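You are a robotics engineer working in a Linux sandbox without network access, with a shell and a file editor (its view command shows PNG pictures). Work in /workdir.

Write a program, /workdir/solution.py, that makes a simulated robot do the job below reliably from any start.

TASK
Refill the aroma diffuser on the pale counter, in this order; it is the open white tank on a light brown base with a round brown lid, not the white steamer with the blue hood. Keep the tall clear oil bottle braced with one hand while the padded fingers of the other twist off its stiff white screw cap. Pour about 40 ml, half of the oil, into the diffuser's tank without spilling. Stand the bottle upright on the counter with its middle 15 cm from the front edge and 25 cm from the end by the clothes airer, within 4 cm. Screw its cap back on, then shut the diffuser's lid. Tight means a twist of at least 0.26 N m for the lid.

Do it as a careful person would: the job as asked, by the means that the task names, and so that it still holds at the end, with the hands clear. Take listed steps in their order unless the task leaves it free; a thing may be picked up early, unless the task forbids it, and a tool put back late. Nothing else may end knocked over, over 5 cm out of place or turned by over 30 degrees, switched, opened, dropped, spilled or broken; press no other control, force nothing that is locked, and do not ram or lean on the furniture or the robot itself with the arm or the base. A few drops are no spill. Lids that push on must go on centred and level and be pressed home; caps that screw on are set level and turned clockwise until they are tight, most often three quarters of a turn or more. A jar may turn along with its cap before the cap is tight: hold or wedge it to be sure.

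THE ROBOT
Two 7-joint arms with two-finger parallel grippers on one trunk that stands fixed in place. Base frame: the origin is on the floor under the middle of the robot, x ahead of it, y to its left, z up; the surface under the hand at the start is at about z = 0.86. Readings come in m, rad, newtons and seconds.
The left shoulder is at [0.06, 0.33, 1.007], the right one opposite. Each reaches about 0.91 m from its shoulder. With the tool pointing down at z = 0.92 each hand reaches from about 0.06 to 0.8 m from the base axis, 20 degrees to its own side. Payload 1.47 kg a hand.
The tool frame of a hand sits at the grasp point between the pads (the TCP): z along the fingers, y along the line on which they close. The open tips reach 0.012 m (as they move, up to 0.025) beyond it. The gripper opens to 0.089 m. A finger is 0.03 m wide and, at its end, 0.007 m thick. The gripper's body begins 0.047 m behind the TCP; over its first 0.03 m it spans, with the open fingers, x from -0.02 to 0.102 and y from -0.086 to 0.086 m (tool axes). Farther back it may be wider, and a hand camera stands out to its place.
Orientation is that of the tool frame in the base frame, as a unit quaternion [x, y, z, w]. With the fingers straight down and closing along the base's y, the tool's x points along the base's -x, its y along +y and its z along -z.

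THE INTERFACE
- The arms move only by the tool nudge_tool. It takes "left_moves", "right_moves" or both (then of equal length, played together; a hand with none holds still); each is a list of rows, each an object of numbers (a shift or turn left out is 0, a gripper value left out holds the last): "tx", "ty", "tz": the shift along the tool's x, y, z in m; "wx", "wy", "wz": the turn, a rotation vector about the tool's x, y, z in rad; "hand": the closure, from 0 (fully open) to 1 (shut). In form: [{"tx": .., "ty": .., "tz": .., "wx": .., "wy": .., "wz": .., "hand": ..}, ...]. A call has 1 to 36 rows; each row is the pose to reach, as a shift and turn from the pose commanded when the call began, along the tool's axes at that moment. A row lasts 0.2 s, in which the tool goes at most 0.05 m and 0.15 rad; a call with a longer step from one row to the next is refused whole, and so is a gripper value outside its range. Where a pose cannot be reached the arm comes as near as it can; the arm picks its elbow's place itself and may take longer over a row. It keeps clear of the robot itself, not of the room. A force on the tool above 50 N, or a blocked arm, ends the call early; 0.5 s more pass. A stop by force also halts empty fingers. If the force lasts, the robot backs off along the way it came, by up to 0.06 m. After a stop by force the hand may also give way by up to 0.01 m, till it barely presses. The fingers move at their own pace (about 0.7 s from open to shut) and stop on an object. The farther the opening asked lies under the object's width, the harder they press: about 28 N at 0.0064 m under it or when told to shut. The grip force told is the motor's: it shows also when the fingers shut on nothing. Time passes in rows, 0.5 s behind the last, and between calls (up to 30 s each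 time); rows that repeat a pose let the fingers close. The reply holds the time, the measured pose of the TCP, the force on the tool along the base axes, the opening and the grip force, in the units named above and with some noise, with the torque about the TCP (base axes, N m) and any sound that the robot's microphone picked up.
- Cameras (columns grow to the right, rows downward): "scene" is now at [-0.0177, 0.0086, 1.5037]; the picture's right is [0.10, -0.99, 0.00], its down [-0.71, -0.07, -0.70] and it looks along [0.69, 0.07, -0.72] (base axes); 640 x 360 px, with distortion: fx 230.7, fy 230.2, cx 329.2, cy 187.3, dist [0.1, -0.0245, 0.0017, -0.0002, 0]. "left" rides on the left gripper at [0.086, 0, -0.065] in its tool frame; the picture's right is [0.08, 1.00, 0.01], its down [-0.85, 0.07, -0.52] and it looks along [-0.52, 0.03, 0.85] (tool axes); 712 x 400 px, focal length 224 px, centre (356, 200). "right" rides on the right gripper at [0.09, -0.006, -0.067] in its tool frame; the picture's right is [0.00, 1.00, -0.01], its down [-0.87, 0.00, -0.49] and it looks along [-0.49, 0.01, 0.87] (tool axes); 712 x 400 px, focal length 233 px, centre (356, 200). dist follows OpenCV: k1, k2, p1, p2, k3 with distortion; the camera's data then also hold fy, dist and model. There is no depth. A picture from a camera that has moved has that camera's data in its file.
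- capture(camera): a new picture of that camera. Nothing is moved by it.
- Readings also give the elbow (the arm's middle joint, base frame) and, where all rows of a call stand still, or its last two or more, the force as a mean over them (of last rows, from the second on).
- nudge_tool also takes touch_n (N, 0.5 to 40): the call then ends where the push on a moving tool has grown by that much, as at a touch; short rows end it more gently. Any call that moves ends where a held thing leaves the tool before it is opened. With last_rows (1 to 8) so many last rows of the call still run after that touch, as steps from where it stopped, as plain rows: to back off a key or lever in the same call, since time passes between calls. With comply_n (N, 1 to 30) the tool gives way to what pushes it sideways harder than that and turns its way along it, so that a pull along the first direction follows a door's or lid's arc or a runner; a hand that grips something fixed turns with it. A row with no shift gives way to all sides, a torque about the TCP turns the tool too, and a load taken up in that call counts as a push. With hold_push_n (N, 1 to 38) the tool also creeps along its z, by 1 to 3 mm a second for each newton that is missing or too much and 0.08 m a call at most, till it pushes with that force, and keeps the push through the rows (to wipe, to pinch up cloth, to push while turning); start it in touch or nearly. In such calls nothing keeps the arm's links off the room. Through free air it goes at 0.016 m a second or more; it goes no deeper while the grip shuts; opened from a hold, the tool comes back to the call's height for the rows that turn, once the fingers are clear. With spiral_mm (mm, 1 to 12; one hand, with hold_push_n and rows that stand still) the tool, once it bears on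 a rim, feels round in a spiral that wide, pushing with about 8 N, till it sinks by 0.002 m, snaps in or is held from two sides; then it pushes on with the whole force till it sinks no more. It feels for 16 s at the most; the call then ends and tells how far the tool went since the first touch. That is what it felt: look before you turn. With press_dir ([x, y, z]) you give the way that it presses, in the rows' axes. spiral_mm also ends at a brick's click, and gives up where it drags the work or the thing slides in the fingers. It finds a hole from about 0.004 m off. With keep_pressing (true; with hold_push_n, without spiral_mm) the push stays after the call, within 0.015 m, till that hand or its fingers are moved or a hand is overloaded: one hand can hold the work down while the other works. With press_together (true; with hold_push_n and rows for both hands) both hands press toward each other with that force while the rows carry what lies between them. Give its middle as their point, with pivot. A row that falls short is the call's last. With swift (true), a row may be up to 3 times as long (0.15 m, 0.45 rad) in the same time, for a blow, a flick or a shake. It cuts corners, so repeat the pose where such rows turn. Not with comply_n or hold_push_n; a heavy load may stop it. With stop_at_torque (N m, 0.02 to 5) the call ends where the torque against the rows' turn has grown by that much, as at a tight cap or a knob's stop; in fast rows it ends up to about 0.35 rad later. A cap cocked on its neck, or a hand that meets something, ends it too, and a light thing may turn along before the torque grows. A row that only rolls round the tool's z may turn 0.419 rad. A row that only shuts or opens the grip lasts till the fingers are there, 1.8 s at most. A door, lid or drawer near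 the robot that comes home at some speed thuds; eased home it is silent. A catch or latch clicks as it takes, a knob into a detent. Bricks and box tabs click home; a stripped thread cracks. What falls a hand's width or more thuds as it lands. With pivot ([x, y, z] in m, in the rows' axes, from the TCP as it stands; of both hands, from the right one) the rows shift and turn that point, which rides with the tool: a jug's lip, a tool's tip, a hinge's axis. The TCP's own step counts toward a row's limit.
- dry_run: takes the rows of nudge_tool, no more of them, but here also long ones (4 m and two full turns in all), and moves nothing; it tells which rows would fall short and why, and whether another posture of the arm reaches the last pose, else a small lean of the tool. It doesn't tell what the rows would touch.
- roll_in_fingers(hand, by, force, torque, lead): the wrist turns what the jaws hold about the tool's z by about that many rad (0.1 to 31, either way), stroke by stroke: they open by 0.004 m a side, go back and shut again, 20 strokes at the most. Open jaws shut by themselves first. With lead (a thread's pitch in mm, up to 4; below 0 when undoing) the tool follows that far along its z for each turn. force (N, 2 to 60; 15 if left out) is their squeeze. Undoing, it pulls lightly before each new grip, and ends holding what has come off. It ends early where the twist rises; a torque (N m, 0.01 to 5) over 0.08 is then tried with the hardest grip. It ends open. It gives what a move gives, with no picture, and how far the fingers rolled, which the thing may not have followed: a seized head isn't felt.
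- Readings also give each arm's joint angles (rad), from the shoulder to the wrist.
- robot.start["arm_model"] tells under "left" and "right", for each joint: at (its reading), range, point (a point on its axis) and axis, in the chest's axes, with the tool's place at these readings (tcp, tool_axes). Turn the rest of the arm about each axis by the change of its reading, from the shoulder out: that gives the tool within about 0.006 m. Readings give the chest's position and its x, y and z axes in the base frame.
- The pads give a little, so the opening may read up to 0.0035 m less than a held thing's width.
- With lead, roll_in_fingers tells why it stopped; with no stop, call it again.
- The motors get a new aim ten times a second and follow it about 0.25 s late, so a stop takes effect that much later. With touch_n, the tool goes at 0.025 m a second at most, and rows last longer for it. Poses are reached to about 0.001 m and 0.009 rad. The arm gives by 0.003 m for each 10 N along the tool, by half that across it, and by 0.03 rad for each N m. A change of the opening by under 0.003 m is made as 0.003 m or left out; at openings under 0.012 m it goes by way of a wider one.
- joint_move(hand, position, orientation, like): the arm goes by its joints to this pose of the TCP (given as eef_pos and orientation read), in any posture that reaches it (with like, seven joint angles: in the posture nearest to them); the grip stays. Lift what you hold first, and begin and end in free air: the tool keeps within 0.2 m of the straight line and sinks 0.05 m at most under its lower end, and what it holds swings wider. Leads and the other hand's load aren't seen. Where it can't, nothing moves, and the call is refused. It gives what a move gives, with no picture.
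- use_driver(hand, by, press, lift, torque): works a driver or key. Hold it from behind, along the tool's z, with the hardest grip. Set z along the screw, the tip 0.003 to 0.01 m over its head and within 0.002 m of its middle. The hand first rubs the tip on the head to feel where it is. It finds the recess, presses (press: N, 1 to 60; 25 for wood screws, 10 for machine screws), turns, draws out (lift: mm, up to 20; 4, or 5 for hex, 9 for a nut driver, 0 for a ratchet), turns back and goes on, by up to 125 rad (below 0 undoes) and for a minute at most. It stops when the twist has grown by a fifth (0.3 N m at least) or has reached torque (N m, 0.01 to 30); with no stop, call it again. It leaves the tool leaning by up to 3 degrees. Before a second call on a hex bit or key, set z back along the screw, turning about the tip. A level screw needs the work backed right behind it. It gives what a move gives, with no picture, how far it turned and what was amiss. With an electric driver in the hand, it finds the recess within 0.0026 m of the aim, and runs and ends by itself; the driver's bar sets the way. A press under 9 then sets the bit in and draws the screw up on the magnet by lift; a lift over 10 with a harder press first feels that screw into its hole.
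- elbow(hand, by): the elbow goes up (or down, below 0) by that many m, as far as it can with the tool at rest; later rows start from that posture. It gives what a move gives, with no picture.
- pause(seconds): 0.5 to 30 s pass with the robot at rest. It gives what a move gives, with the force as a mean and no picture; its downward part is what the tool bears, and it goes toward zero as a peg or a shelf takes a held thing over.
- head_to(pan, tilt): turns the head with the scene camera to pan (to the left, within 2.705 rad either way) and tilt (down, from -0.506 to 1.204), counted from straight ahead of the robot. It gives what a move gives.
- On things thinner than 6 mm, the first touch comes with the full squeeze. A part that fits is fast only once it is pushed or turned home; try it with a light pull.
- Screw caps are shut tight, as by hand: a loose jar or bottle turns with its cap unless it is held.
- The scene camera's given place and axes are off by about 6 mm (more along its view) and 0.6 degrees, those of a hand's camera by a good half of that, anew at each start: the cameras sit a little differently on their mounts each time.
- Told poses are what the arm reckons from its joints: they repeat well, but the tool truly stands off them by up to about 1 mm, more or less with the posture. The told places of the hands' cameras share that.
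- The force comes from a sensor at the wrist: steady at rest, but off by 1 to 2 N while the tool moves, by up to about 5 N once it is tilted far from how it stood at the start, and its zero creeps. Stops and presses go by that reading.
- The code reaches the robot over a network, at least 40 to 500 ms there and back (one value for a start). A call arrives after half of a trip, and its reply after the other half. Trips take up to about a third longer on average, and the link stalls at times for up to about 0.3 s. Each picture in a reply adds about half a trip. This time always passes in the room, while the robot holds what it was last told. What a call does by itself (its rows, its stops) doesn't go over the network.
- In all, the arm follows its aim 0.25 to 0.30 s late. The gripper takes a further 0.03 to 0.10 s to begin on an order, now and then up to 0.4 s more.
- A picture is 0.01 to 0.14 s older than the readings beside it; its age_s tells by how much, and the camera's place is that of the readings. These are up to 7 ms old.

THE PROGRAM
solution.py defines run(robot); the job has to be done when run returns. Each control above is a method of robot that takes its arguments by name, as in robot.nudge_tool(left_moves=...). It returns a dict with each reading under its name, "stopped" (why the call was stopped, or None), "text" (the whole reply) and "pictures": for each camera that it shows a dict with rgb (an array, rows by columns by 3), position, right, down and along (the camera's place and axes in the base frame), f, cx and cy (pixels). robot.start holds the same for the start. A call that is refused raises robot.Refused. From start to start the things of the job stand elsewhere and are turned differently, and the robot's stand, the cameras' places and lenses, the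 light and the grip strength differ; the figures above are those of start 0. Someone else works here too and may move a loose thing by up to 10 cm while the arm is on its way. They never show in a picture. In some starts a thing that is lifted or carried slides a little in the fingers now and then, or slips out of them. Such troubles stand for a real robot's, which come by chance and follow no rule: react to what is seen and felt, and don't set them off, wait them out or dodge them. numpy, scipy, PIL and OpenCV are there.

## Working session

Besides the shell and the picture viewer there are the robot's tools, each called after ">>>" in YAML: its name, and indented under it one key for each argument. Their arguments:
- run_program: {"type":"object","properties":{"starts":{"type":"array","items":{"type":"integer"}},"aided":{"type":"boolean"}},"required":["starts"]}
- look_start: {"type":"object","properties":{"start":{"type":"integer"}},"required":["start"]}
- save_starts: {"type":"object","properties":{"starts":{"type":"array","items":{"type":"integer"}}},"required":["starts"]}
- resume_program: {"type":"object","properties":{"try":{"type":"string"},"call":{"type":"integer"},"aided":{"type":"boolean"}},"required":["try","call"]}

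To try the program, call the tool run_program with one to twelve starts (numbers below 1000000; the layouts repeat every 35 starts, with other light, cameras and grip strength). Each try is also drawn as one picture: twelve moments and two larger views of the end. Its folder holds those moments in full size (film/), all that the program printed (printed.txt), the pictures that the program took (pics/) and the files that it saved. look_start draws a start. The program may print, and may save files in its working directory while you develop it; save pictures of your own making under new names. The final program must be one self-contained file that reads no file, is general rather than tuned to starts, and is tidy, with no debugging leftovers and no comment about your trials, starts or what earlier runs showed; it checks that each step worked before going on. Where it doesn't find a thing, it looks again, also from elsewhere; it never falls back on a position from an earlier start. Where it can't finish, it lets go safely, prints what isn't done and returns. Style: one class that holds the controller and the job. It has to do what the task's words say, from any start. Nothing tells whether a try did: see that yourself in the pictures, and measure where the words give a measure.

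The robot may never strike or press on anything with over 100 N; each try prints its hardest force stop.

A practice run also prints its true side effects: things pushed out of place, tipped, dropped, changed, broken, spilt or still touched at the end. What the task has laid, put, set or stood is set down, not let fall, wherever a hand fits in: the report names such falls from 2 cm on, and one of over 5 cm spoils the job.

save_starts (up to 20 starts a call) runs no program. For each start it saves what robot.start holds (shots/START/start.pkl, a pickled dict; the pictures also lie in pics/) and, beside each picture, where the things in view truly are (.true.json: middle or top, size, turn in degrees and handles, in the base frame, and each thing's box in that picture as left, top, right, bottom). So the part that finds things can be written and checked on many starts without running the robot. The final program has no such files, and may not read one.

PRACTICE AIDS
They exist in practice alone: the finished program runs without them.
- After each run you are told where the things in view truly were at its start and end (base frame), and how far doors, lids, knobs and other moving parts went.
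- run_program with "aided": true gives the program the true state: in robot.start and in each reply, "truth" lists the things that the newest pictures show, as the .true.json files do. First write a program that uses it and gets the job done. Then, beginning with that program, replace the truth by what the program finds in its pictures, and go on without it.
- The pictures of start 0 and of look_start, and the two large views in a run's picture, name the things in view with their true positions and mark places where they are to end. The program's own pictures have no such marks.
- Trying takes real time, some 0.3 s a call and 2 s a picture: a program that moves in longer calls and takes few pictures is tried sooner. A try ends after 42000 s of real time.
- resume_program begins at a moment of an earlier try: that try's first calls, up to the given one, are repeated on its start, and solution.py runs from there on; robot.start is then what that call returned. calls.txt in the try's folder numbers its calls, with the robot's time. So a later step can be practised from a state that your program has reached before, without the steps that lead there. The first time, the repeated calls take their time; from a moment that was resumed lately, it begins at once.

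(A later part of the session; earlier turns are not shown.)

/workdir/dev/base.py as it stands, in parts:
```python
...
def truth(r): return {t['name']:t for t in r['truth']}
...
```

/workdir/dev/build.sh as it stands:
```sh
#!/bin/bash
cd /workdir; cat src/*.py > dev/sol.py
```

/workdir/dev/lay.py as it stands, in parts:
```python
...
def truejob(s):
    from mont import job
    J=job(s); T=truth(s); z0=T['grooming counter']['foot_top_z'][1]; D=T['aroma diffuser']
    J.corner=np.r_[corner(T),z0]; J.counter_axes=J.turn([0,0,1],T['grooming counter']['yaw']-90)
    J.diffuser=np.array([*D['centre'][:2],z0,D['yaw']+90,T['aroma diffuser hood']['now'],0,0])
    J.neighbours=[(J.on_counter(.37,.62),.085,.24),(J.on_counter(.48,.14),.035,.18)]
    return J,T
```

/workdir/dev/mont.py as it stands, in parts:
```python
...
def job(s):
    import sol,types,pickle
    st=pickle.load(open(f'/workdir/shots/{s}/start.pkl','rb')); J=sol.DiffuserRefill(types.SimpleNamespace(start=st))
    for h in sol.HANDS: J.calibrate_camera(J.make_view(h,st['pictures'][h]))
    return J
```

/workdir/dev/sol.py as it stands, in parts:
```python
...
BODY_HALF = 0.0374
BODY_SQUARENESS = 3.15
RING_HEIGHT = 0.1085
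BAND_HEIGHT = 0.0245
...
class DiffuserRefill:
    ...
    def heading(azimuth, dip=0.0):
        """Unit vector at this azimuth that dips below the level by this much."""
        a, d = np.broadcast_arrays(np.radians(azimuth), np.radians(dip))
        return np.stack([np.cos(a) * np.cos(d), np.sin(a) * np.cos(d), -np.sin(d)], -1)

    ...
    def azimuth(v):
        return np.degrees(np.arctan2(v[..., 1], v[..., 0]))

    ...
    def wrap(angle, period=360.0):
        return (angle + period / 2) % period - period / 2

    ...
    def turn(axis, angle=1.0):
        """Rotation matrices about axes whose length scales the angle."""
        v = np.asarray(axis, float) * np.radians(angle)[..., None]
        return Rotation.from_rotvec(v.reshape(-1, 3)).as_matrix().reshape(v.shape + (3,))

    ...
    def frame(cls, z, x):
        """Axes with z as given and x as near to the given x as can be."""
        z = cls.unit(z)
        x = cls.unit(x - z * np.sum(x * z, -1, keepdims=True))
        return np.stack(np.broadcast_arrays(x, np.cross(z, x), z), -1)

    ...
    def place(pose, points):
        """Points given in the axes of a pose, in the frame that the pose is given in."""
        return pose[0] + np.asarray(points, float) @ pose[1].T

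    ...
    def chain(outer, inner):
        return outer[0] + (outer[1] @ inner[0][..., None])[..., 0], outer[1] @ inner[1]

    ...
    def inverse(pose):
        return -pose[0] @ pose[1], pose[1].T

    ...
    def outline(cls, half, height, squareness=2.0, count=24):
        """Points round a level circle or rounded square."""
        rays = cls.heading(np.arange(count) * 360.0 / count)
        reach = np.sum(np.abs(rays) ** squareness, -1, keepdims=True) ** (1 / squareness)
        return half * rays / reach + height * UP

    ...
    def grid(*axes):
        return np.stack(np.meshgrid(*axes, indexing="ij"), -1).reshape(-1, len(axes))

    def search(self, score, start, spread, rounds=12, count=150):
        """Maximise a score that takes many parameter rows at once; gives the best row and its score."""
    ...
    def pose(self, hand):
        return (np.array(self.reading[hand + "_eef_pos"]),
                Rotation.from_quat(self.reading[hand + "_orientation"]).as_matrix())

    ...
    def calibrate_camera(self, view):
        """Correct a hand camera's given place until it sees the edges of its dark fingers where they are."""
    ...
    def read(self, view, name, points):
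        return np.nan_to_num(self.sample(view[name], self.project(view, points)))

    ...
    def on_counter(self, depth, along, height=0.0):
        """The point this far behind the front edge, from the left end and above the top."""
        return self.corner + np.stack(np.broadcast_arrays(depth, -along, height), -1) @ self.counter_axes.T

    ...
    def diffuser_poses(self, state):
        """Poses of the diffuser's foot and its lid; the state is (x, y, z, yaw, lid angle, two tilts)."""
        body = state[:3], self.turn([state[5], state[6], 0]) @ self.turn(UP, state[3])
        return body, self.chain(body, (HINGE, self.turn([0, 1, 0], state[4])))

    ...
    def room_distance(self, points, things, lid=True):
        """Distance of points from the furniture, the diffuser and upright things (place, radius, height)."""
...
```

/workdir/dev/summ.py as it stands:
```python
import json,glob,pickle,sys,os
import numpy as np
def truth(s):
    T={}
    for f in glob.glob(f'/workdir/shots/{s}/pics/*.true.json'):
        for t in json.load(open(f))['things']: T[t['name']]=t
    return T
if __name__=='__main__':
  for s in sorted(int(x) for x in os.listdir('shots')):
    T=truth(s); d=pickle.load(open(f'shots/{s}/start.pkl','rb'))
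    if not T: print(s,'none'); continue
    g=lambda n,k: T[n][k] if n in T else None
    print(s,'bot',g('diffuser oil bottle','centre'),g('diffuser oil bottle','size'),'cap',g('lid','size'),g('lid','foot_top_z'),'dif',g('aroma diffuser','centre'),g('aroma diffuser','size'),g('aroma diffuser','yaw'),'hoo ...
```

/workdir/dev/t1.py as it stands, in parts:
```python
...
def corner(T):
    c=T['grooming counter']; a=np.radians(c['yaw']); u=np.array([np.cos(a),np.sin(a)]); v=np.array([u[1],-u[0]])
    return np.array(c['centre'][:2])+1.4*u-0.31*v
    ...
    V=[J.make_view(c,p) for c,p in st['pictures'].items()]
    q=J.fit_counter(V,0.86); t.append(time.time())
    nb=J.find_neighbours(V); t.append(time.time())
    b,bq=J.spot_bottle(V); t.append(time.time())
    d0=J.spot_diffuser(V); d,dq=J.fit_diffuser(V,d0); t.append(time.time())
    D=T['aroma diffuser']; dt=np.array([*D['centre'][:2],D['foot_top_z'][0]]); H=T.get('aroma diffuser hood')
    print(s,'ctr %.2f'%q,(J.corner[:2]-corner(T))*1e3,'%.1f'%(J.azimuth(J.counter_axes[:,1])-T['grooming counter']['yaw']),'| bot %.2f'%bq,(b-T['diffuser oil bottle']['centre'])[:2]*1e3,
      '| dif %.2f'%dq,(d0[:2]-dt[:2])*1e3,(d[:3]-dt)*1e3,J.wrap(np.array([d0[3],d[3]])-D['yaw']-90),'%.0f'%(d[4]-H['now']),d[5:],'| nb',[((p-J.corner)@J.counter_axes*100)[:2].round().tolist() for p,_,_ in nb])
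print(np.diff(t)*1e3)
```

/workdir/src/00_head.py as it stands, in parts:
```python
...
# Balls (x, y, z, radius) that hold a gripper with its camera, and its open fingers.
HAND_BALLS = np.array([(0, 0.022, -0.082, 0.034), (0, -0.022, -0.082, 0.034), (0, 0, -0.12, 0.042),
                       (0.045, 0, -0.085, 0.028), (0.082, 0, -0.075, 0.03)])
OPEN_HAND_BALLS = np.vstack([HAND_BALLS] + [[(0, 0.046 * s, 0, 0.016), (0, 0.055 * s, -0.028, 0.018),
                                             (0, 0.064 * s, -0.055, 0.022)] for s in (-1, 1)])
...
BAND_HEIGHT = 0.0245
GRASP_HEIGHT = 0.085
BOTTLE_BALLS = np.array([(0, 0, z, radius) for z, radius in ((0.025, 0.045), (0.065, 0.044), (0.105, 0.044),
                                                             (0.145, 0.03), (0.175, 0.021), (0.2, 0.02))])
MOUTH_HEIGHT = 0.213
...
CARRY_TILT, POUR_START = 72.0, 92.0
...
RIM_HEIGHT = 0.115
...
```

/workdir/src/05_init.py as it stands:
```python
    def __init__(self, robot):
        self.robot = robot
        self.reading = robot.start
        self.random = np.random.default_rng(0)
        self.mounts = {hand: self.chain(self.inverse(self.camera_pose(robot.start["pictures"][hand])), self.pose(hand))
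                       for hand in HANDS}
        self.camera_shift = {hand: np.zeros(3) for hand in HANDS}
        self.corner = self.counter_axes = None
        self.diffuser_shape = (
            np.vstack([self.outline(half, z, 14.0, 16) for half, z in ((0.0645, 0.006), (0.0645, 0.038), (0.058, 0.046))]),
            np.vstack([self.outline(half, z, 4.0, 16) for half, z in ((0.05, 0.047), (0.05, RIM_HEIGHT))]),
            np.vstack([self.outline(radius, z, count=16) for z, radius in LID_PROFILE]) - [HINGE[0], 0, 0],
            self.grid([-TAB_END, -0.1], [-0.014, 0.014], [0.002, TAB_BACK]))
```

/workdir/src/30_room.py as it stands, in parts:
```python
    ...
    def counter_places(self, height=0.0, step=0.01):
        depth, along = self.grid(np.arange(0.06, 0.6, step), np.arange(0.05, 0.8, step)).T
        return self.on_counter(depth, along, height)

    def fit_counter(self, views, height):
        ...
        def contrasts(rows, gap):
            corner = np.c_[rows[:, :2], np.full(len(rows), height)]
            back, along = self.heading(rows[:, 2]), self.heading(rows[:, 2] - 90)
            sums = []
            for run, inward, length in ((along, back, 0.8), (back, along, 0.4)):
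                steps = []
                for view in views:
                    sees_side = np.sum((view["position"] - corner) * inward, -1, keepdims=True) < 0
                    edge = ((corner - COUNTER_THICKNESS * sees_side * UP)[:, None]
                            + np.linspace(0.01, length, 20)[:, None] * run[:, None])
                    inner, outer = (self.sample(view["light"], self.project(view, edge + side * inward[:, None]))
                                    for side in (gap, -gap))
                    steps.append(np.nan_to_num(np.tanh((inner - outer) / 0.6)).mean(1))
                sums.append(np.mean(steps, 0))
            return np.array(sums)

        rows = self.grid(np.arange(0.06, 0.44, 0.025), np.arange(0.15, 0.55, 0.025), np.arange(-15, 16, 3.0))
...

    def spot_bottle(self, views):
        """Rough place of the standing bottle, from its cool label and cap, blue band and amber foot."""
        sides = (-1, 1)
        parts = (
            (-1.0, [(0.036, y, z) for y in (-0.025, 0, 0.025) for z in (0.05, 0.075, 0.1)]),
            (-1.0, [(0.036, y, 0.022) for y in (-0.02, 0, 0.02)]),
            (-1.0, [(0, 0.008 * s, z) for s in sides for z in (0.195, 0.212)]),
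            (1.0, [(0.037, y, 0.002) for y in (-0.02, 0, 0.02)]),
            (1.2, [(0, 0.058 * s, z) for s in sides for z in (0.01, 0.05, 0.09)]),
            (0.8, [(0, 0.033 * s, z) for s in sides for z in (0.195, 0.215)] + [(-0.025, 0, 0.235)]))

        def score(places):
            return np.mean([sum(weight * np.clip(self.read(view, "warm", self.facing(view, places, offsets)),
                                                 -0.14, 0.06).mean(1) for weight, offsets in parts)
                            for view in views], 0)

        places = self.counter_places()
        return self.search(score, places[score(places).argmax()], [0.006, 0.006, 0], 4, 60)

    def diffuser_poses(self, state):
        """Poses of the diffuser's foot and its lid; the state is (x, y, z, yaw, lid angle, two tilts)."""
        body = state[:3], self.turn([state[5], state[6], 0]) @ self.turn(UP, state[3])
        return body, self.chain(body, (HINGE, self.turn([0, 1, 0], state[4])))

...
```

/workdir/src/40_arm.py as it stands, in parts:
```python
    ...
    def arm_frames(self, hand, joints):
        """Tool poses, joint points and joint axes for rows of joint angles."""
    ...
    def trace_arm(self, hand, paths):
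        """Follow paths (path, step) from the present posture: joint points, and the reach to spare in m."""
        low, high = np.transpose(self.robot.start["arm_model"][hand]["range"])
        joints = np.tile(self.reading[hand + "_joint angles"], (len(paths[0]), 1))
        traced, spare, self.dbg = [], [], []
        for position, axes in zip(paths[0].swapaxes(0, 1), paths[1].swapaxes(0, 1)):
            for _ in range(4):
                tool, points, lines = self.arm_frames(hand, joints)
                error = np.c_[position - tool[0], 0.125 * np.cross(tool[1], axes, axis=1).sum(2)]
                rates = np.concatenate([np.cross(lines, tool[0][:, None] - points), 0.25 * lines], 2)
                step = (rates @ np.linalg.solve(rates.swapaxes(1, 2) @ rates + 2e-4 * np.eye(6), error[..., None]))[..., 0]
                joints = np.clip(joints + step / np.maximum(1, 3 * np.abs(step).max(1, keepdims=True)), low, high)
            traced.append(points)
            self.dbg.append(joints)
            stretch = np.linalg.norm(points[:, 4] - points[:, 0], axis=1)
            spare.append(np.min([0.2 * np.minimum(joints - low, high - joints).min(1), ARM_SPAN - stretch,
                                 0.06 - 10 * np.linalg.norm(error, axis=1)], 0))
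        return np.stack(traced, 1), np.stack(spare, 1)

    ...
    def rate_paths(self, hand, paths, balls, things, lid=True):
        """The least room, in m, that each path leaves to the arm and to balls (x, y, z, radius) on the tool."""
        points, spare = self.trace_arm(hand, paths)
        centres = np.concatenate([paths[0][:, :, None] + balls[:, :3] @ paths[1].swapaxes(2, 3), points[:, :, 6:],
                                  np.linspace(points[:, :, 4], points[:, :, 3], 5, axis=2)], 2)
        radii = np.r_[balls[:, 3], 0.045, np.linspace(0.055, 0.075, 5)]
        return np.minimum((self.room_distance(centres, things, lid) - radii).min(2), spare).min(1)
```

View /workdir/view/a.jpg

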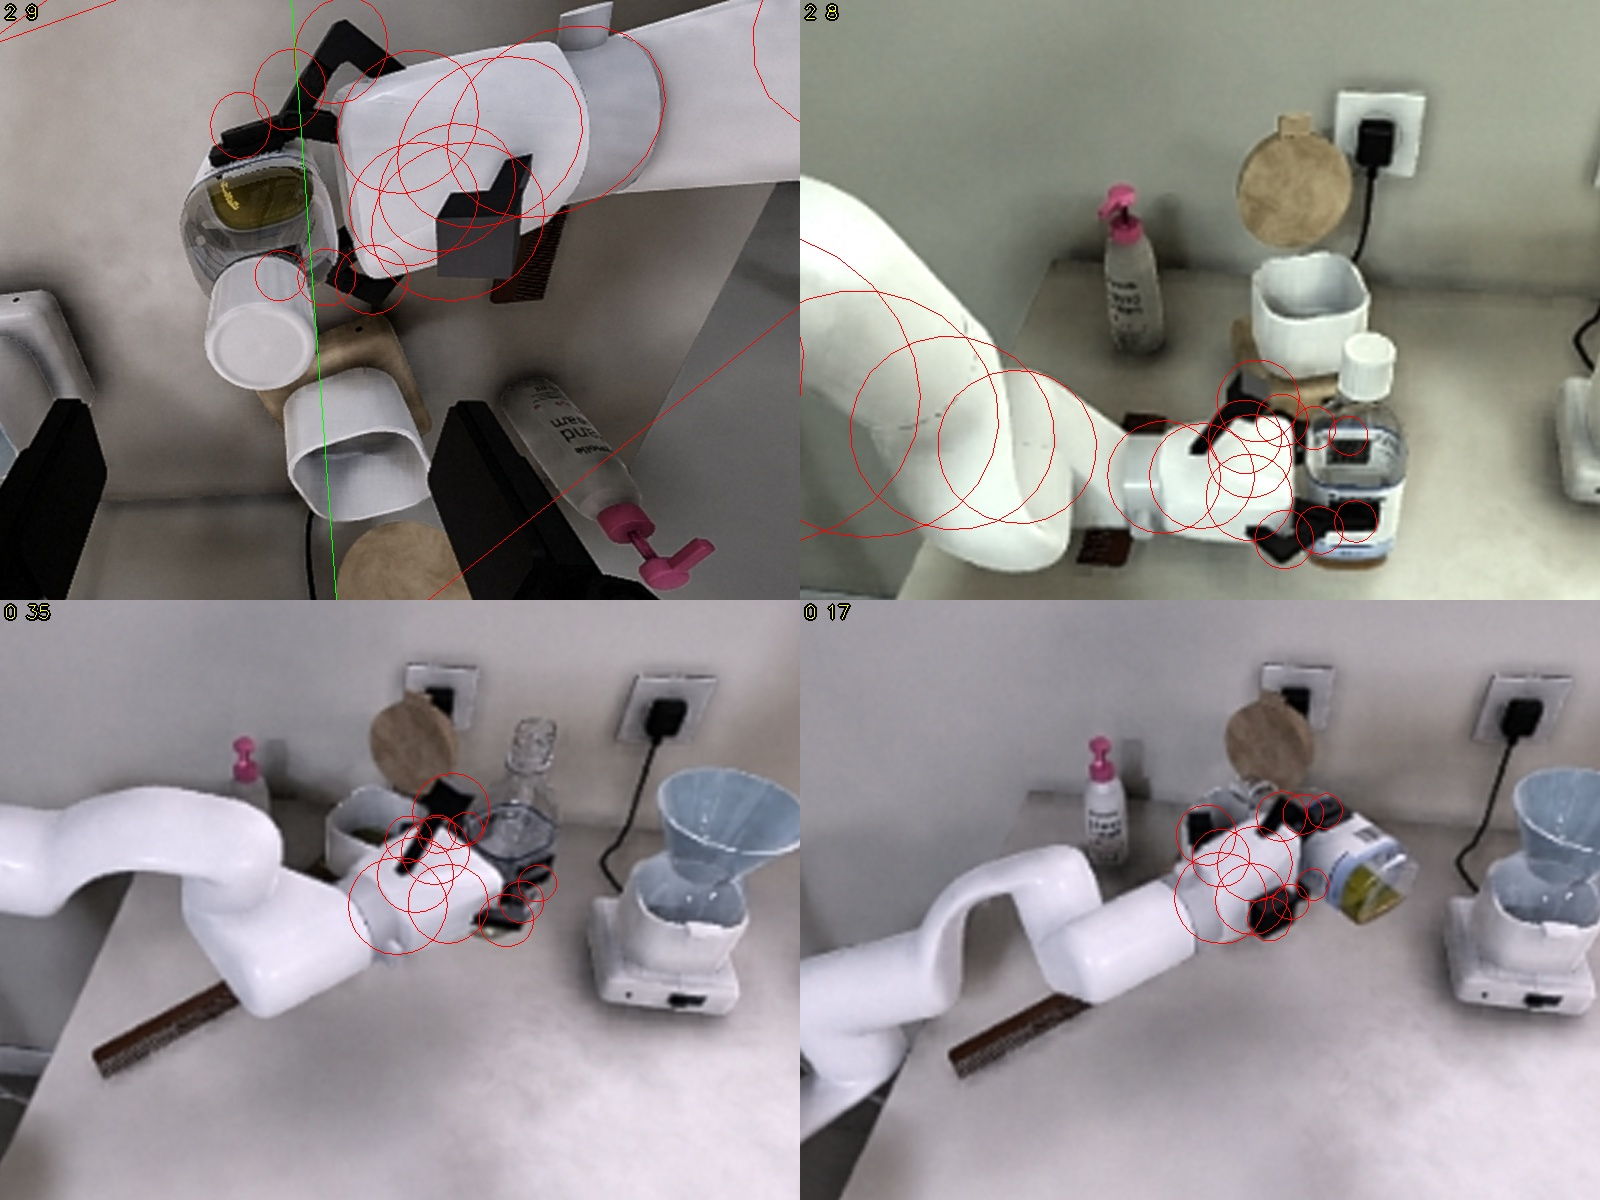

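```bash
cd /workdir && python - <<'E'
p='/workdir/src/00_head.py'; s=open(p).read()
a=s.index('HAND_BALLS = '); b=s.index('OPEN_HAND_BALLS =')
s=s[:a]+'''HAND_BALLS = np.array([(0, 0.022, -0.075, 0.031), (0, -0.022, -0.075, 0.031), (0, 0, -0.125, 0.044), (0, 0, -0.19, 0.042),
                       (0, 0, -0.25, 0.046), (0.05, 0, -0.095, 0.018), (0.09, 0, -0.078, 0.024)])
'''+s[b:]
s=s.replace('GRASP_HEIGHT = 0.085','GRASP_HEIGHT = 0.065')
open(p,'w').write(s)
p='/workdir/src/40_arm.py'; s=open(p).read()
s=s.replace('''            traced.append(points)
''','''            forearm = np.linspace(points[:, 4], points[:, 3], 5, axis=1)
            traced.append(np.concatenate([forearm, forearm[:, :2] + 0.065 * lines[:, 5:6]], 1))
''')
s=s.replace("joint points, and the reach","forearm points, and the reach")
a=s.index('        points, spare = self.trace'); b=s.index('        return np.minimum((self.room_d')
s=s[:a]+'''        forearm, spare = self.trace_arm(hand, paths)
        centres = np.concatenate([paths[0][:, :, None] + balls[:, :3] @ paths[1].swapaxes(2, 3), forearm], 2)
        radii = np.r_[balls[:, 3], 0.048, 0.048, 0.052, 0.06, 0.075, 0.048, 0.048]
'''+s[b:]
open(p,'w').write(s)
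E
cat > src/60_pour.py <<'E'
    # ------------------------------------------------------------------ pouring

    def pour_poses(self, plans, tilts):
        """Bottle poses (plan, step) with the mouth over the tank.

        A plan is (azimuth of the pour, the bottle's yaw from that, the mouth's height over the rim,
        its shifts away from the lid and short of the middle, and the bow of the way there in x, y, z).
        """
        toward, tilts = self.heading(plans[:, :1]), np.asarray(tilts, float)[None]
        axes = self.turn(np.cross(UP, toward), tilts) @ self.turn(UP, plans[:, :1] + plans[:, 1:2])
        rim = self.place(self.diffuser_poses(self.diffuser)[0], [-1, 0, 0] * plans[:, None, 3:4] + RIM_HEIGHT * UP)
        away = np.maximum(POUR_START - tilts, 0)[..., None] * 0.002
        mouth = rim + (plans[:, None, 2:3] + away) * UP - (plans[:, None, 4:5] + away) * toward
        return mouth - MOUTH_HEIGHT * axes[..., 2], axes

    def carry_poses(self, plans, bottle, steps=9):
        """Bottle poses (plan, step) from a pose that is tilted straight ahead to the tank, at that same tilt."""
        share = np.arange(1, steps + 1) / steps
        first = self.azimuth(bottle[1][:, 2])
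        pour = first + (plans[:, :1] - first) * share
        axes = (self.turn(np.cross(UP, self.heading(pour)), CARRY_TILT) @ self.turn(UP, pour + plans[:, 1:2] * share))
        grasp = GRASP_HEIGHT * UP, np.eye(3)
        start, end = self.chain(bottle, grasp)[0], self.chain(self.pour_poses(plans, [CARRY_TILT]), grasp)[0]
        way = start + (end - start) * share[:, None] + plans[:, None, 5:] * np.sin(np.pi * share)[:, None]
        return way - GRASP_HEIGHT * axes[..., 2], axes

    def plan_pour(self):
        """The plan that leaves room for hand and bottle and keeps the mouth low over the tank's middle."""
        bottle = self.chain(self.pose("left"), self.held)

        def room(plans):
            poses = zip(self.carry_poses(plans, bottle), self.pour_poses(plans, [POUR_START, 107]))
            paths = self.chain([np.concatenate(parts, 1) for parts in poses], self.inverse(self.held))
            return self.rate_paths("left", paths, self.loaded_balls(), self.neighbours)

        def score(plans):
            plans[:, 2:5] = np.clip(plans[:, 2:5], [0.042, 0, 0.006], [0.1, 0.015, 0.022])
            return (np.minimum(room(plans), 0.022) - plans[:, 2:5] @ [0.25, 0.4, 0] - 0.4 * np.abs(plans[:, 4] - 0.012)
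                    - 0.01 * np.linalg.norm(plans[:, 5:], axis=1) - 5e-5 * np.abs(self.wrap(plans[:, 1], 90)))

        plans = self.grid(np.arange(-170, 130, 12), np.arange(-90, 91, 22.5), [0.05], [0.008], [0.015],
                          [0, -0.1], [0], [0.02, 0.1])
        plans[:, 0] -= plans[:, 1]
        values, found = score(plans), []
        for _ in range(4):
            seed = plans[values.argmax()]
            values[np.abs(plans[:, :2] - seed[:2]).max(1) < 30] = -np.inf
            found.append(self.search(score, seed, [8, 10, 0.012, 0.005, 0.004, 0.04, 0.06, 0.03], 9, 64))
            if room(found[-1][0][None])[0] > 0.02 and found[-1][0][2] < 0.05:
                break
        self.found = found
        plan = max(found, key=lambda pair: pair[1])[0][None]
        return plan, room(plan)[0]

    def loaded_balls(self):
        return np.vstack([OPEN_HAND_BALLS, np.c_[self.place(self.held, BOTTLE_BALLS[:, :3]), BOTTLE_BALLS[:, 3]]])

E
dev/build.sh; cat > dev/k3.py <<'E'
from mont import *; from lay import *; import time,sol
np.set_printoptions(precision=2,suppress=True,linewidth=200)
UP=np.array([0,0,1.])
print(job(2).arm_frames('left',np.array([[0.237, 0.182, -0.15, 2.487, 1.881, 1.445, -2.681]]))[2][0,5])
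for s in [int(a) for a in sys.argv[1:]] or range(35):
    if not truth(s): continue
    J,T=truejob(s); b=J.on_counter(.17,.27,.22)
    p0,R0=J.pose('left'); t=np.linspace(0,1,9)[1:]; az=-180+95*t; dip=90-18*t
    R=J.frame(J.heading(az,dip),J.heading(az,dip-90)); P=p0+(b-p0)*t[:,None]
    J.trace_arm('left',(P[None],R[None])); J.reading=dict(J.reading); J.reading['left_joint angles']=J.dbg[-1][0]
    J.pose=lambda h:(P[-1],R[-1]); J.held=(np.array([-sol.GRASP_HEIGHT,0,0]),np.array([[0,0,1.],[0,-1,0],[1,0,0]]))
    t0=time.time(); plan,room=J.plan_pour()
    print(s,'H%d'%J.wrap(J.diffuser[3]),'room %.0f'%(room*1e3),(plan[0]*[1,1,1e3,1e3,1e3,1e3,1e3,1e3]).round().astype(int),J.dbg[-1][0],[(int(p[0]),int(p[1]),int(v*1e3)) for p,v in J.found])
print(time.time()-t0)
E
cd dev; python k3.py 0 4 6 7 8 9 11 18 21 26 29 30 33 34
```

```text
[-0.87 -0.22 -0.44]
0 H-31 room 22 [-22 -90  42   0  12  -3   1   0] [ 0.17  0.42 -0.17  1.8   1.4   1.9  -0.39] [(-21, -89, 11)]
4 H-109 room 22 [-19 -90  42   0  12  10   8  16] [ 0.3   0.32 -0.58  1.98  1.29  2.12 -0.52] [(-18, -89, 11)]
6 H-110 room 22 [-13 -90  42   0  12  -7  25  13] [ 0.2   0.42 -0.2   1.81  1.51  1.77 -0.37] [(-12, -89, 11)]
7 H119 room 5 [  8 -20  42   0  22  -9   1  48] [0.5  0.97 0.22 0.4  0.27 1.72 0.87] [(8, -19, -10), (15, -115, -12), (-113, 27, -33), (-90, 88, -48)]
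8 H118 room 22 [ 40 -21  42   0  12   4  -2  25] [0.42 0.73 0.13 0.84 0.31 1.33 1.23] [(40, -20, 10)]
9 H-99 room 22 [-53  90  47   0  12  18  -2  -4] [ 0.19  0.5   0.71  1.81 -1.88  1.69  0.31] [(-52, 90, 10)]
11 H104 room 22 [ 14  -3  42   0  12 -15   9  19] [ 0.25  0.79  0.84  0.8  -0.27  1.82  1.12] [(13, -2, 11)]
18 H161 room 2 [-112   27   45    7    6  -32  -80  146] [ 0.92  0.64 -0.84  1.26  0.3   0.9  -1.84] [(-80, 4, -19), (37, -25, -27), (-110, 100, -20), (-111, 27, -17)]
21 H144 room 21 [  47  -16   42    1   13 -117  -38   37] [0.54 0.78 0.16 0.76 0.2  1.36 1.5 ] [(47, -16, 7)]
26 H-87 room 22 [  5 -91  42   0  12  14   6  14] [ 0.28  0.46  0.13  1.71  1.83  1.14 -0.38] [(5, -90, 11)]
29 H133 room 22 [ 37 -12  42   0  12  -4   0   2] [0.35 0.73 0.42 0.86 0.06 1.46 1.33] [(37, -12, 10)]
30 H89 room 22 [ -5 -52  75   0  22  -1  12   1] [0.48 0.74 0.16 0.92 0.83 1.27 0.48] [(-4, -52, -2), (-1, -112, -4), (-43, 97, -27), (-42, 101, -27)]
33 H-141 room 22 [-54   1  42   0  12   8  13  32] [ 0.45  0.4   0.03  1.23 -0.16  1.77 -0.47] [(-53, 1, 11)]
34 H-158 room 10 [-46  27  73   1  12  22  65  16] [ 0.52  0.88 -0.1   0.46 -0.49  1.86 -0.56] [(-46, 26, -11), (-22, -68, -32), (-44, 47, -14), (77, -51, -25)]
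1.318537950515747
```

```bash
cd /workdir && cat > dev/k4.py <<'E'
from mont import *; from lay import *; import time,sol
np.set_printoptions(precision=2,suppress=True,linewidth=200)
UP=np.array([0,0,1.])
for s in [int(a) for a in sys.argv[1:]]:
    J,T=truejob(s); b=J.on_counter(.17,.27,.22)
    p0,R0=J.pose('left'); t=np.linspace(0,1,9)[1:]; az=-180+95*t; dip=90-18*t
    R=J.frame(J.heading(az,dip),J.heading(az,dip-90)); P=p0+(b-p0)*t[:,None]
    J.trace_arm('left',(P[None],R[None])); J.reading=dict(J.reading); J.reading['left_joint angles']=J.dbg[-1][0]
    J.pose=lambda h:(P[-1],R[-1]); J.held=(np.array([-sol.GRASP_HEIGHT,0,0]),np.array([[0,0,1.],[0,-1,0],[1,0,0]]))
    bottle=J.chain(J.pose('left'),J.held); print(s,((J.diffuser[:3]-J.corner)@J.counter_axes))
    balls=J.loaded_balls()
    def parts(plans):
        poses = zip(J.carry_poses(plans, bottle), J.pour_poses(plans, [92, 107]))
        paths = J.chain([np.concatenate(parts, 1) for parts in poses], J.inverse(J.held))
        fa,sp=J.trace_arm('left',paths)
        c=np.concatenate([paths[0][:,-2:,None]+balls[:,:3]@paths[1][:,-2:].swapaxes(2,3),fa[:,-2:]],2)
        return (J.room_distance(c,J.neighbours)-np.r_[balls[:,3],.048,.048,.052,.06,.075,.048,.048]).min(1),sp[:,-2:].min(1)
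    def score(plans):
        plans[:,2:5]=np.clip(plans[:,2:5],[0.042,0,0.006],[0.1,0.015,0.022]); a,b=parts(plans); return np.minimum(a.min(1),b)
    plans=J.grid(np.arange(-200,160,8),np.arange(-120,121,10),[0.045,.09],[.012],[.015],[0],[0],[0]); plans[:,0]-=plans[:,1]; v=score(plans)
    for _ in range(5):
        seed=plans[v.argmax()]; v[np.abs(plans[:,:2]-seed[:2]).max(1)<30]=-9
        p,q=J.search(score,seed,[8,10,.012,.005,.004,0,0,0],12,64); a,b=parts(p[None])
        print('  %.0f'%(q*1e3),(p[:5]*[1,1,1e3,1e3,1e3]).round().astype(int),'spare %.0f'%(b[0]*1e3),'tight',np.where(a[0]<q+.004)[0],J.dbg[-1][0])
E
cd dev; python k4.py 7 18 34 30
```

```text
7 [ 0.47 -0.45  0.  ]
  19 [  2 -39 100  14  22] spare 31 tight [10 15 16] [0.45 0.66 0.04 0.89 0.7  1.46 0.6 ]
  19 [  8 -53 100   1  22] spare 60 tight [ 6 15 16 17 18] [0.48 0.4  0.01 1.39 0.99 1.1  0.41]
  -1 [-110   40  100   15    6] spare 31 tight [13 15 16] [ 0.64  0.75 -0.38  0.89 -0.04  0.83 -1.57]
  -1 [-109   74  100   15   22] spare 56 tight [ 6 13 16] [ 0.58  0.62 -0.08  1.42  0.94 -0.3  -2.68]
  5 [  14 -116   42    0   22] spare 60 tight [ 4  6 14 15] [ 0.29  0.53  0.29  1.94  2.49  1.37 -0.95]
18 [ 0.45 -0.4   0.  ]
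  25 [-106   42  100   15    6] spare 60 tight [ 6 13] [ 1.11  0.51 -0.98  1.49  0.26  0.61 -1.77]
  25 [-107   40  100   14    6] spare 60 tight [13] [ 1.09  0.52 -0.97  1.44  0.26  0.67 -1.77]
  16 [-84  30 100  15   6] spare 59 tight [13 15 16] [ 1.    0.49 -0.77  1.25 -0.15  1.15 -1.16]
  19 [-111   79  100    0   17] spare 46 tight [ 6 13] [ 2.64 -0.6  -2.01  1.88  0.53 -0.62 -2.83]
  16 [-84  39 100  15   6] spare 58 tight [ 6 13 15 16] [ 1.07  0.35 -0.75  1.49 -0.38  0.91 -1.  ]
34 [ 0.54 -0.32  0.  ]
  23 [-42  40 100  13  22] spare 23 tight [ 6 14 16] [ 0.47  0.7   0.18  0.78 -0.87  1.78 -0.36]
  13 [ 78 -43 100  14  22] spare 13 tight [ 6 10 15 16] [ 0.57  1.19 -0.23  0.09  0.19  1.06  2.03]
  23 [-42  40 100  12  22] spare 24 tight [ 6 14 16] [ 0.47  0.69  0.18  0.79 -0.87  1.77 -0.36]
  3 [-27 -86 100  13  22] spare 11 tight [ 1  2 16] [-0.06  1.21 -0.11  0.36  1.6   2.15  0.26]
  1 [-88  31 100   4  15] spare 32 tight [ 4  7 10 13 14] [ 0.56  0.68 -0.53  0.91 -0.06  1.14 -1.38]
30 [ 0.53 -0.47  0.  ]
  29 [ -7 -55 100   0  22] spare 29 tight [ 6 14 15] [0.46 0.75 0.16 0.88 0.88 1.33 0.46]
  28 [ -8 -56 100   3  22] spare 28 tight [ 6 14 15] [0.46 0.76 0.16 0.86 0.88 1.34 0.46]
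  12 [  -1 -116   47    0   22] spare 60 tight [ 4  6 13 14] [ 0.26  0.72  0.44  1.64  2.19  1.27 -0.77]
  2 [-43 105 100  15  22] spare 12 tight [ 3  4 16 23] [ 0.91  1.14  0.39  0.73 -2.12  1.96 -0.14]
  0 [-41 107 100   6  22] spare 12 tight [ 4 16 23] [ 0.91  1.14  0.38  0.75 -2.12  1.99 -0.14]
```

```bash
cd /workdir
python - <<'E'
p='/workdir/src/30_room.py'; s=open(p).read()
a=s.index('    def spot_bottle'); b=s.index('    def diffuser_poses')
spot=s[a:b]; s=s[:a]+s[b:]
s=s.replace('''            for run, inward, length in ((along, back, 0.8), (back, along, 0.4)):
''','''            for run, inward, length in ((along, back, 0.8), (back, along, 0.3), (-along, back, 0.12)):
''')
s=s.replace('''            return np.array(sums)
''','''            return np.array([sums[0], sums[1] - 0.7 * np.maximum(sums[2], 0)])
''')
open(p,'w').write(s)
open('/workdir/dev/old_spot.txt','w').write(spot)
E
cat > src/35_bottle.py <<'E'
    # ------------------------------------------------------------------ finding the bottle

    def line_map(self, view, blur):
        """The name of the view's map of thin blue lines, blurred by so many pixels."""
        name = "lines", blur
        if name not in view:
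            lines = cv2.morphologyEx(-view["raw_warm"], cv2.MORPH_TOPHAT, np.ones((13, 13), np.uint8))
            lines = np.tanh(lines / 0.25)
            ridge = cv2.GaussianBlur(lines, (0, 0), blur) - cv2.GaussianBlur(lines, (0, 0), 4 + 1.5 * blur)
            view[name] = np.tanh(ridge * (1.5 + 1.5 * blur))
        return name

    def label_match(self, views, poses, blur):
        """How well the blue lines at the label's edges show where these bottle poses put them."""
        points = poses[0][:, None] + self.label_lines @ poses[1].swapaxes(1, 2)
        return np.mean([self.read(view, self.line_map(view, blur), points).mean(1) for view in views], 0)

    def fit_bottle(self, views, places):
        """Foot, yaw and match of the bottle that stands near one of the places."""
        def score(blur):
            return lambda rows: (self.label_match(views, (rows[:, :3], self.turn(UP, rows[:, 3])), blur)
                                 - 30 * (rows[:, 2] - self.corner[2]) ** 2)

        rows = np.vstack([np.c_[places, np.full(len(places), yaw)] for yaw in (0, 30, 60)])
        values, found = score(3)(rows), []
        for _ in range(3):
            row = rows[values.argmax()]
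            values[np.linalg.norm(rows[:, :3] - row[:3], axis=1) < 0.03] = -np.inf
            row, _ = self.search(score(2), row, [0.006, 0.006, 0.006, 15], 6, 96)
            found.append(self.search(score(1), row, [0.003, 0.003, 0.003, 5], 10, 96))
        row, match = max(found, key=lambda pair: pair[1])
        return row[:3], row[3], match

E
python - <<'E'
p='/workdir/src/05_init.py'; s=open(p).read()
s=s.replace('''        self.diffuser_shape = (''','''        self.label_lines = np.vstack([self.outline(BODY_HALF, RING_HEIGHT, BODY_SQUARENESS, 48),
                                      self.outline(BODY_HALF, BAND_HEIGHT, BODY_SQUARENESS, 24)])
        self.diffuser_shape = (''')
open(p,'w').write(s)
p='/workdir/dev/t1.py'; s=open(p).read()
s=s.replace("b,bq=J.spot_bottle(V)","b,by,bq=J.fit_bottle([v for v in V if v['camera']!='scene'],J.counter_places(0,0.008))").replace("    q=J.fit_counter","    [J.calibrate_camera(v) for v in V if v['camera']!='scene']; q=J.fit_counter")
s=s.replace("(b-T['diffuser oil bottle']['centre'])[:2]*1e3,","(b-T['diffuser oil bottle']['centre']+[0,0,.1065])*1e3,int(J.wrap(by-T['diffuser oil bottle']['yaw'],90)),").replace("(d0[:2]-dt[:2])*1e3,","").replace(",'| nb',[((p-J.corner)@J.counter_axes*100)[:2].round().tolist() for p,_,_ in nb]","").replace("J.wrap(np.array([d0[3],d[3]])-D['yaw']-90)","int(J.wrap(d[3]-D['yaw']-90))").replace(",d[5:]","")
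open(p,'w').write(s)
E
dev/build.sh; cd dev; python t1.py $(seq 0 34) | tr -d '.' | tr -s ' '
```

```text
0 ctr 068 [-1 -6] 01 | bot 016 [-1 -1 -6] -2 | dif 087 [ 2 1 -5] 0 -2
1 ctr 053 [2 5] 02 | bot 018 [ 3 0 -7] 0 | dif 076 [ 7 -4 -8] 1 -3
2 ctr 040 [5 4] -00 | bot 027 [ 4 0 -4] 0 | dif 070 [ 19 0 -11] -3 -5
4 ctr 027 [ 1 -6] 03 | bot 022 [-2 -1 3] 1 | dif 086 [ 4 0 -2] 0 -0
5 ctr 067 [-0 -9] -01 | bot 017 [ 1 -2 -2] -1 | dif 080 [ 5 -1 -1] 0 -4
6 ctr 073 [-1 4] 02 | bot 008 [ 260 -316 6] 28 | dif 093 [ 6 3 -2] 0 0
7 ctr 047 [-6 -6] 05 | bot 025 [-2 -0 2] 2 | dif 081 [ 5 -2 -3] 1 1
8 ctr 053 [-7 1] 04 | bot 012 [-1 1 4] 0 | dif 084 [-2 -1 5] 1 -2
9 ctr 062 [-8 -3] 05 | bot 019 [-1 -1 -2] -2 | dif 077 [ 3 -0 2] -3 -5
10 ctr 063 [ 1 -4] 01 | bot 023 [ 0 -2 -4] 0 | dif 085 [ 1 2 -3] 0 -0
11 ctr 022 [7 4] -06 | bot 008 [ 293 -330 -5] 7 | dif 079 [ 1 -1 1] 0 -1
12 ctr 045 [3 0] -03 | bot 029 [-1 -0 -2] 0 | dif 078 [ 2 1 -3] -2 -4
13 ctr 050 [-8 -5] 04 | bot 007 [ 191 -286 5] 2 | dif 085 [-2 6 -2] 0 -6
14 ctr 034 [-2 -9] 00 | bot 027 [-0 -1 -1] 2 | dif 091 [ 2 2 -2] 0 -2
15 ctr 041 [ 4 -7] 00 | bot 031 [ 0 0 -1] 0 | dif 078 [ 5 3 -2] 0 -4
16 ctr 073 [-8 -4] 04 | bot 017 [-1 -1 -7] -2 | dif 084 [ 3 -1 -6] -3 -2
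17 ctr 046 [-9 -5] 05 | bot 023 [ 2 -0 -4] -8 | dif 082 [ 7 2 -4] 0 -3
18 ctr 052 [-12 4] 07 | bot 024 [-0 2 1] 4 | dif 071 [ 9 0 -2] -1 -0
19 ctr 045 [-4 -3] 01 | bot 026 [-3 0 2] 0 | dif 078 [ 3 -2 0] -1 -7
20 ctr 040 [ 12 -12] -05 | bot 022 [ 1 -2 -4] 0 | dif 072 [ 12 -2 -10] 0 -1
21 ctr 055 [-9 -2] 04 | bot 013 [-1 -0 -2] 10 | dif 067 [ 3 -2 -2] -2 -2
22 ctr 042 [-3 2] -01 | bot 014 [ 3 0 -5] -3 | dif 087 [ 8 -1 -7] 0 -1
24 ctr 056 [3 2] -03 | bot 021 [-2 0 -3] -6 | dif 084 [-3 -0 1] 0 -3
26 ctr 064 [10 2] -02 | bot 022 [-2 -1 -1] 2 | dif 088 [ 0 -1 -3] -2 -0
27 ctr 055 [-12 -0] 10 | bot 015 [ 3 -1 -6] 0 | dif 083 [ 3 -0 -4] 0 -1
28 ctr 056 [13 1] -05 | bot 016 [ 1 1 -2] -3 | dif 084 [ 5 2 -3] 0 -2
29 ctr 075 [ 6 -7] -03 | bot 013 [ 2 -0 -5] -1 | dif 080 [ 2 -2 0] 1 0
30 ctr 048 [3 1] 00 | bot 014 [ 2 0 -6] -3 | dif 085 [ 8 -3 -3] 0 -2
31 ctr 076 [-2 4] 05 | bot 021 [ 2 1 -1] 3 | dif 081 [13 4 -9] 1 -5
32 ctr 068 [19 6] -08 | bot 021 [ 4 -3 -5] 1 | dif 058 [ 18 0 -13] 2 -16
33 ctr 042 [ 8 -2] -03 | bot 029 [1 1 0] -2 | dif 082 [3 0 2] 0 -3
34 ctr 019 [-12 -5] 25 | bot 015 [-2 -1 3] -1 | dif 089 [ 3 -3 2] 0 -0
[257 89 335 150]
```

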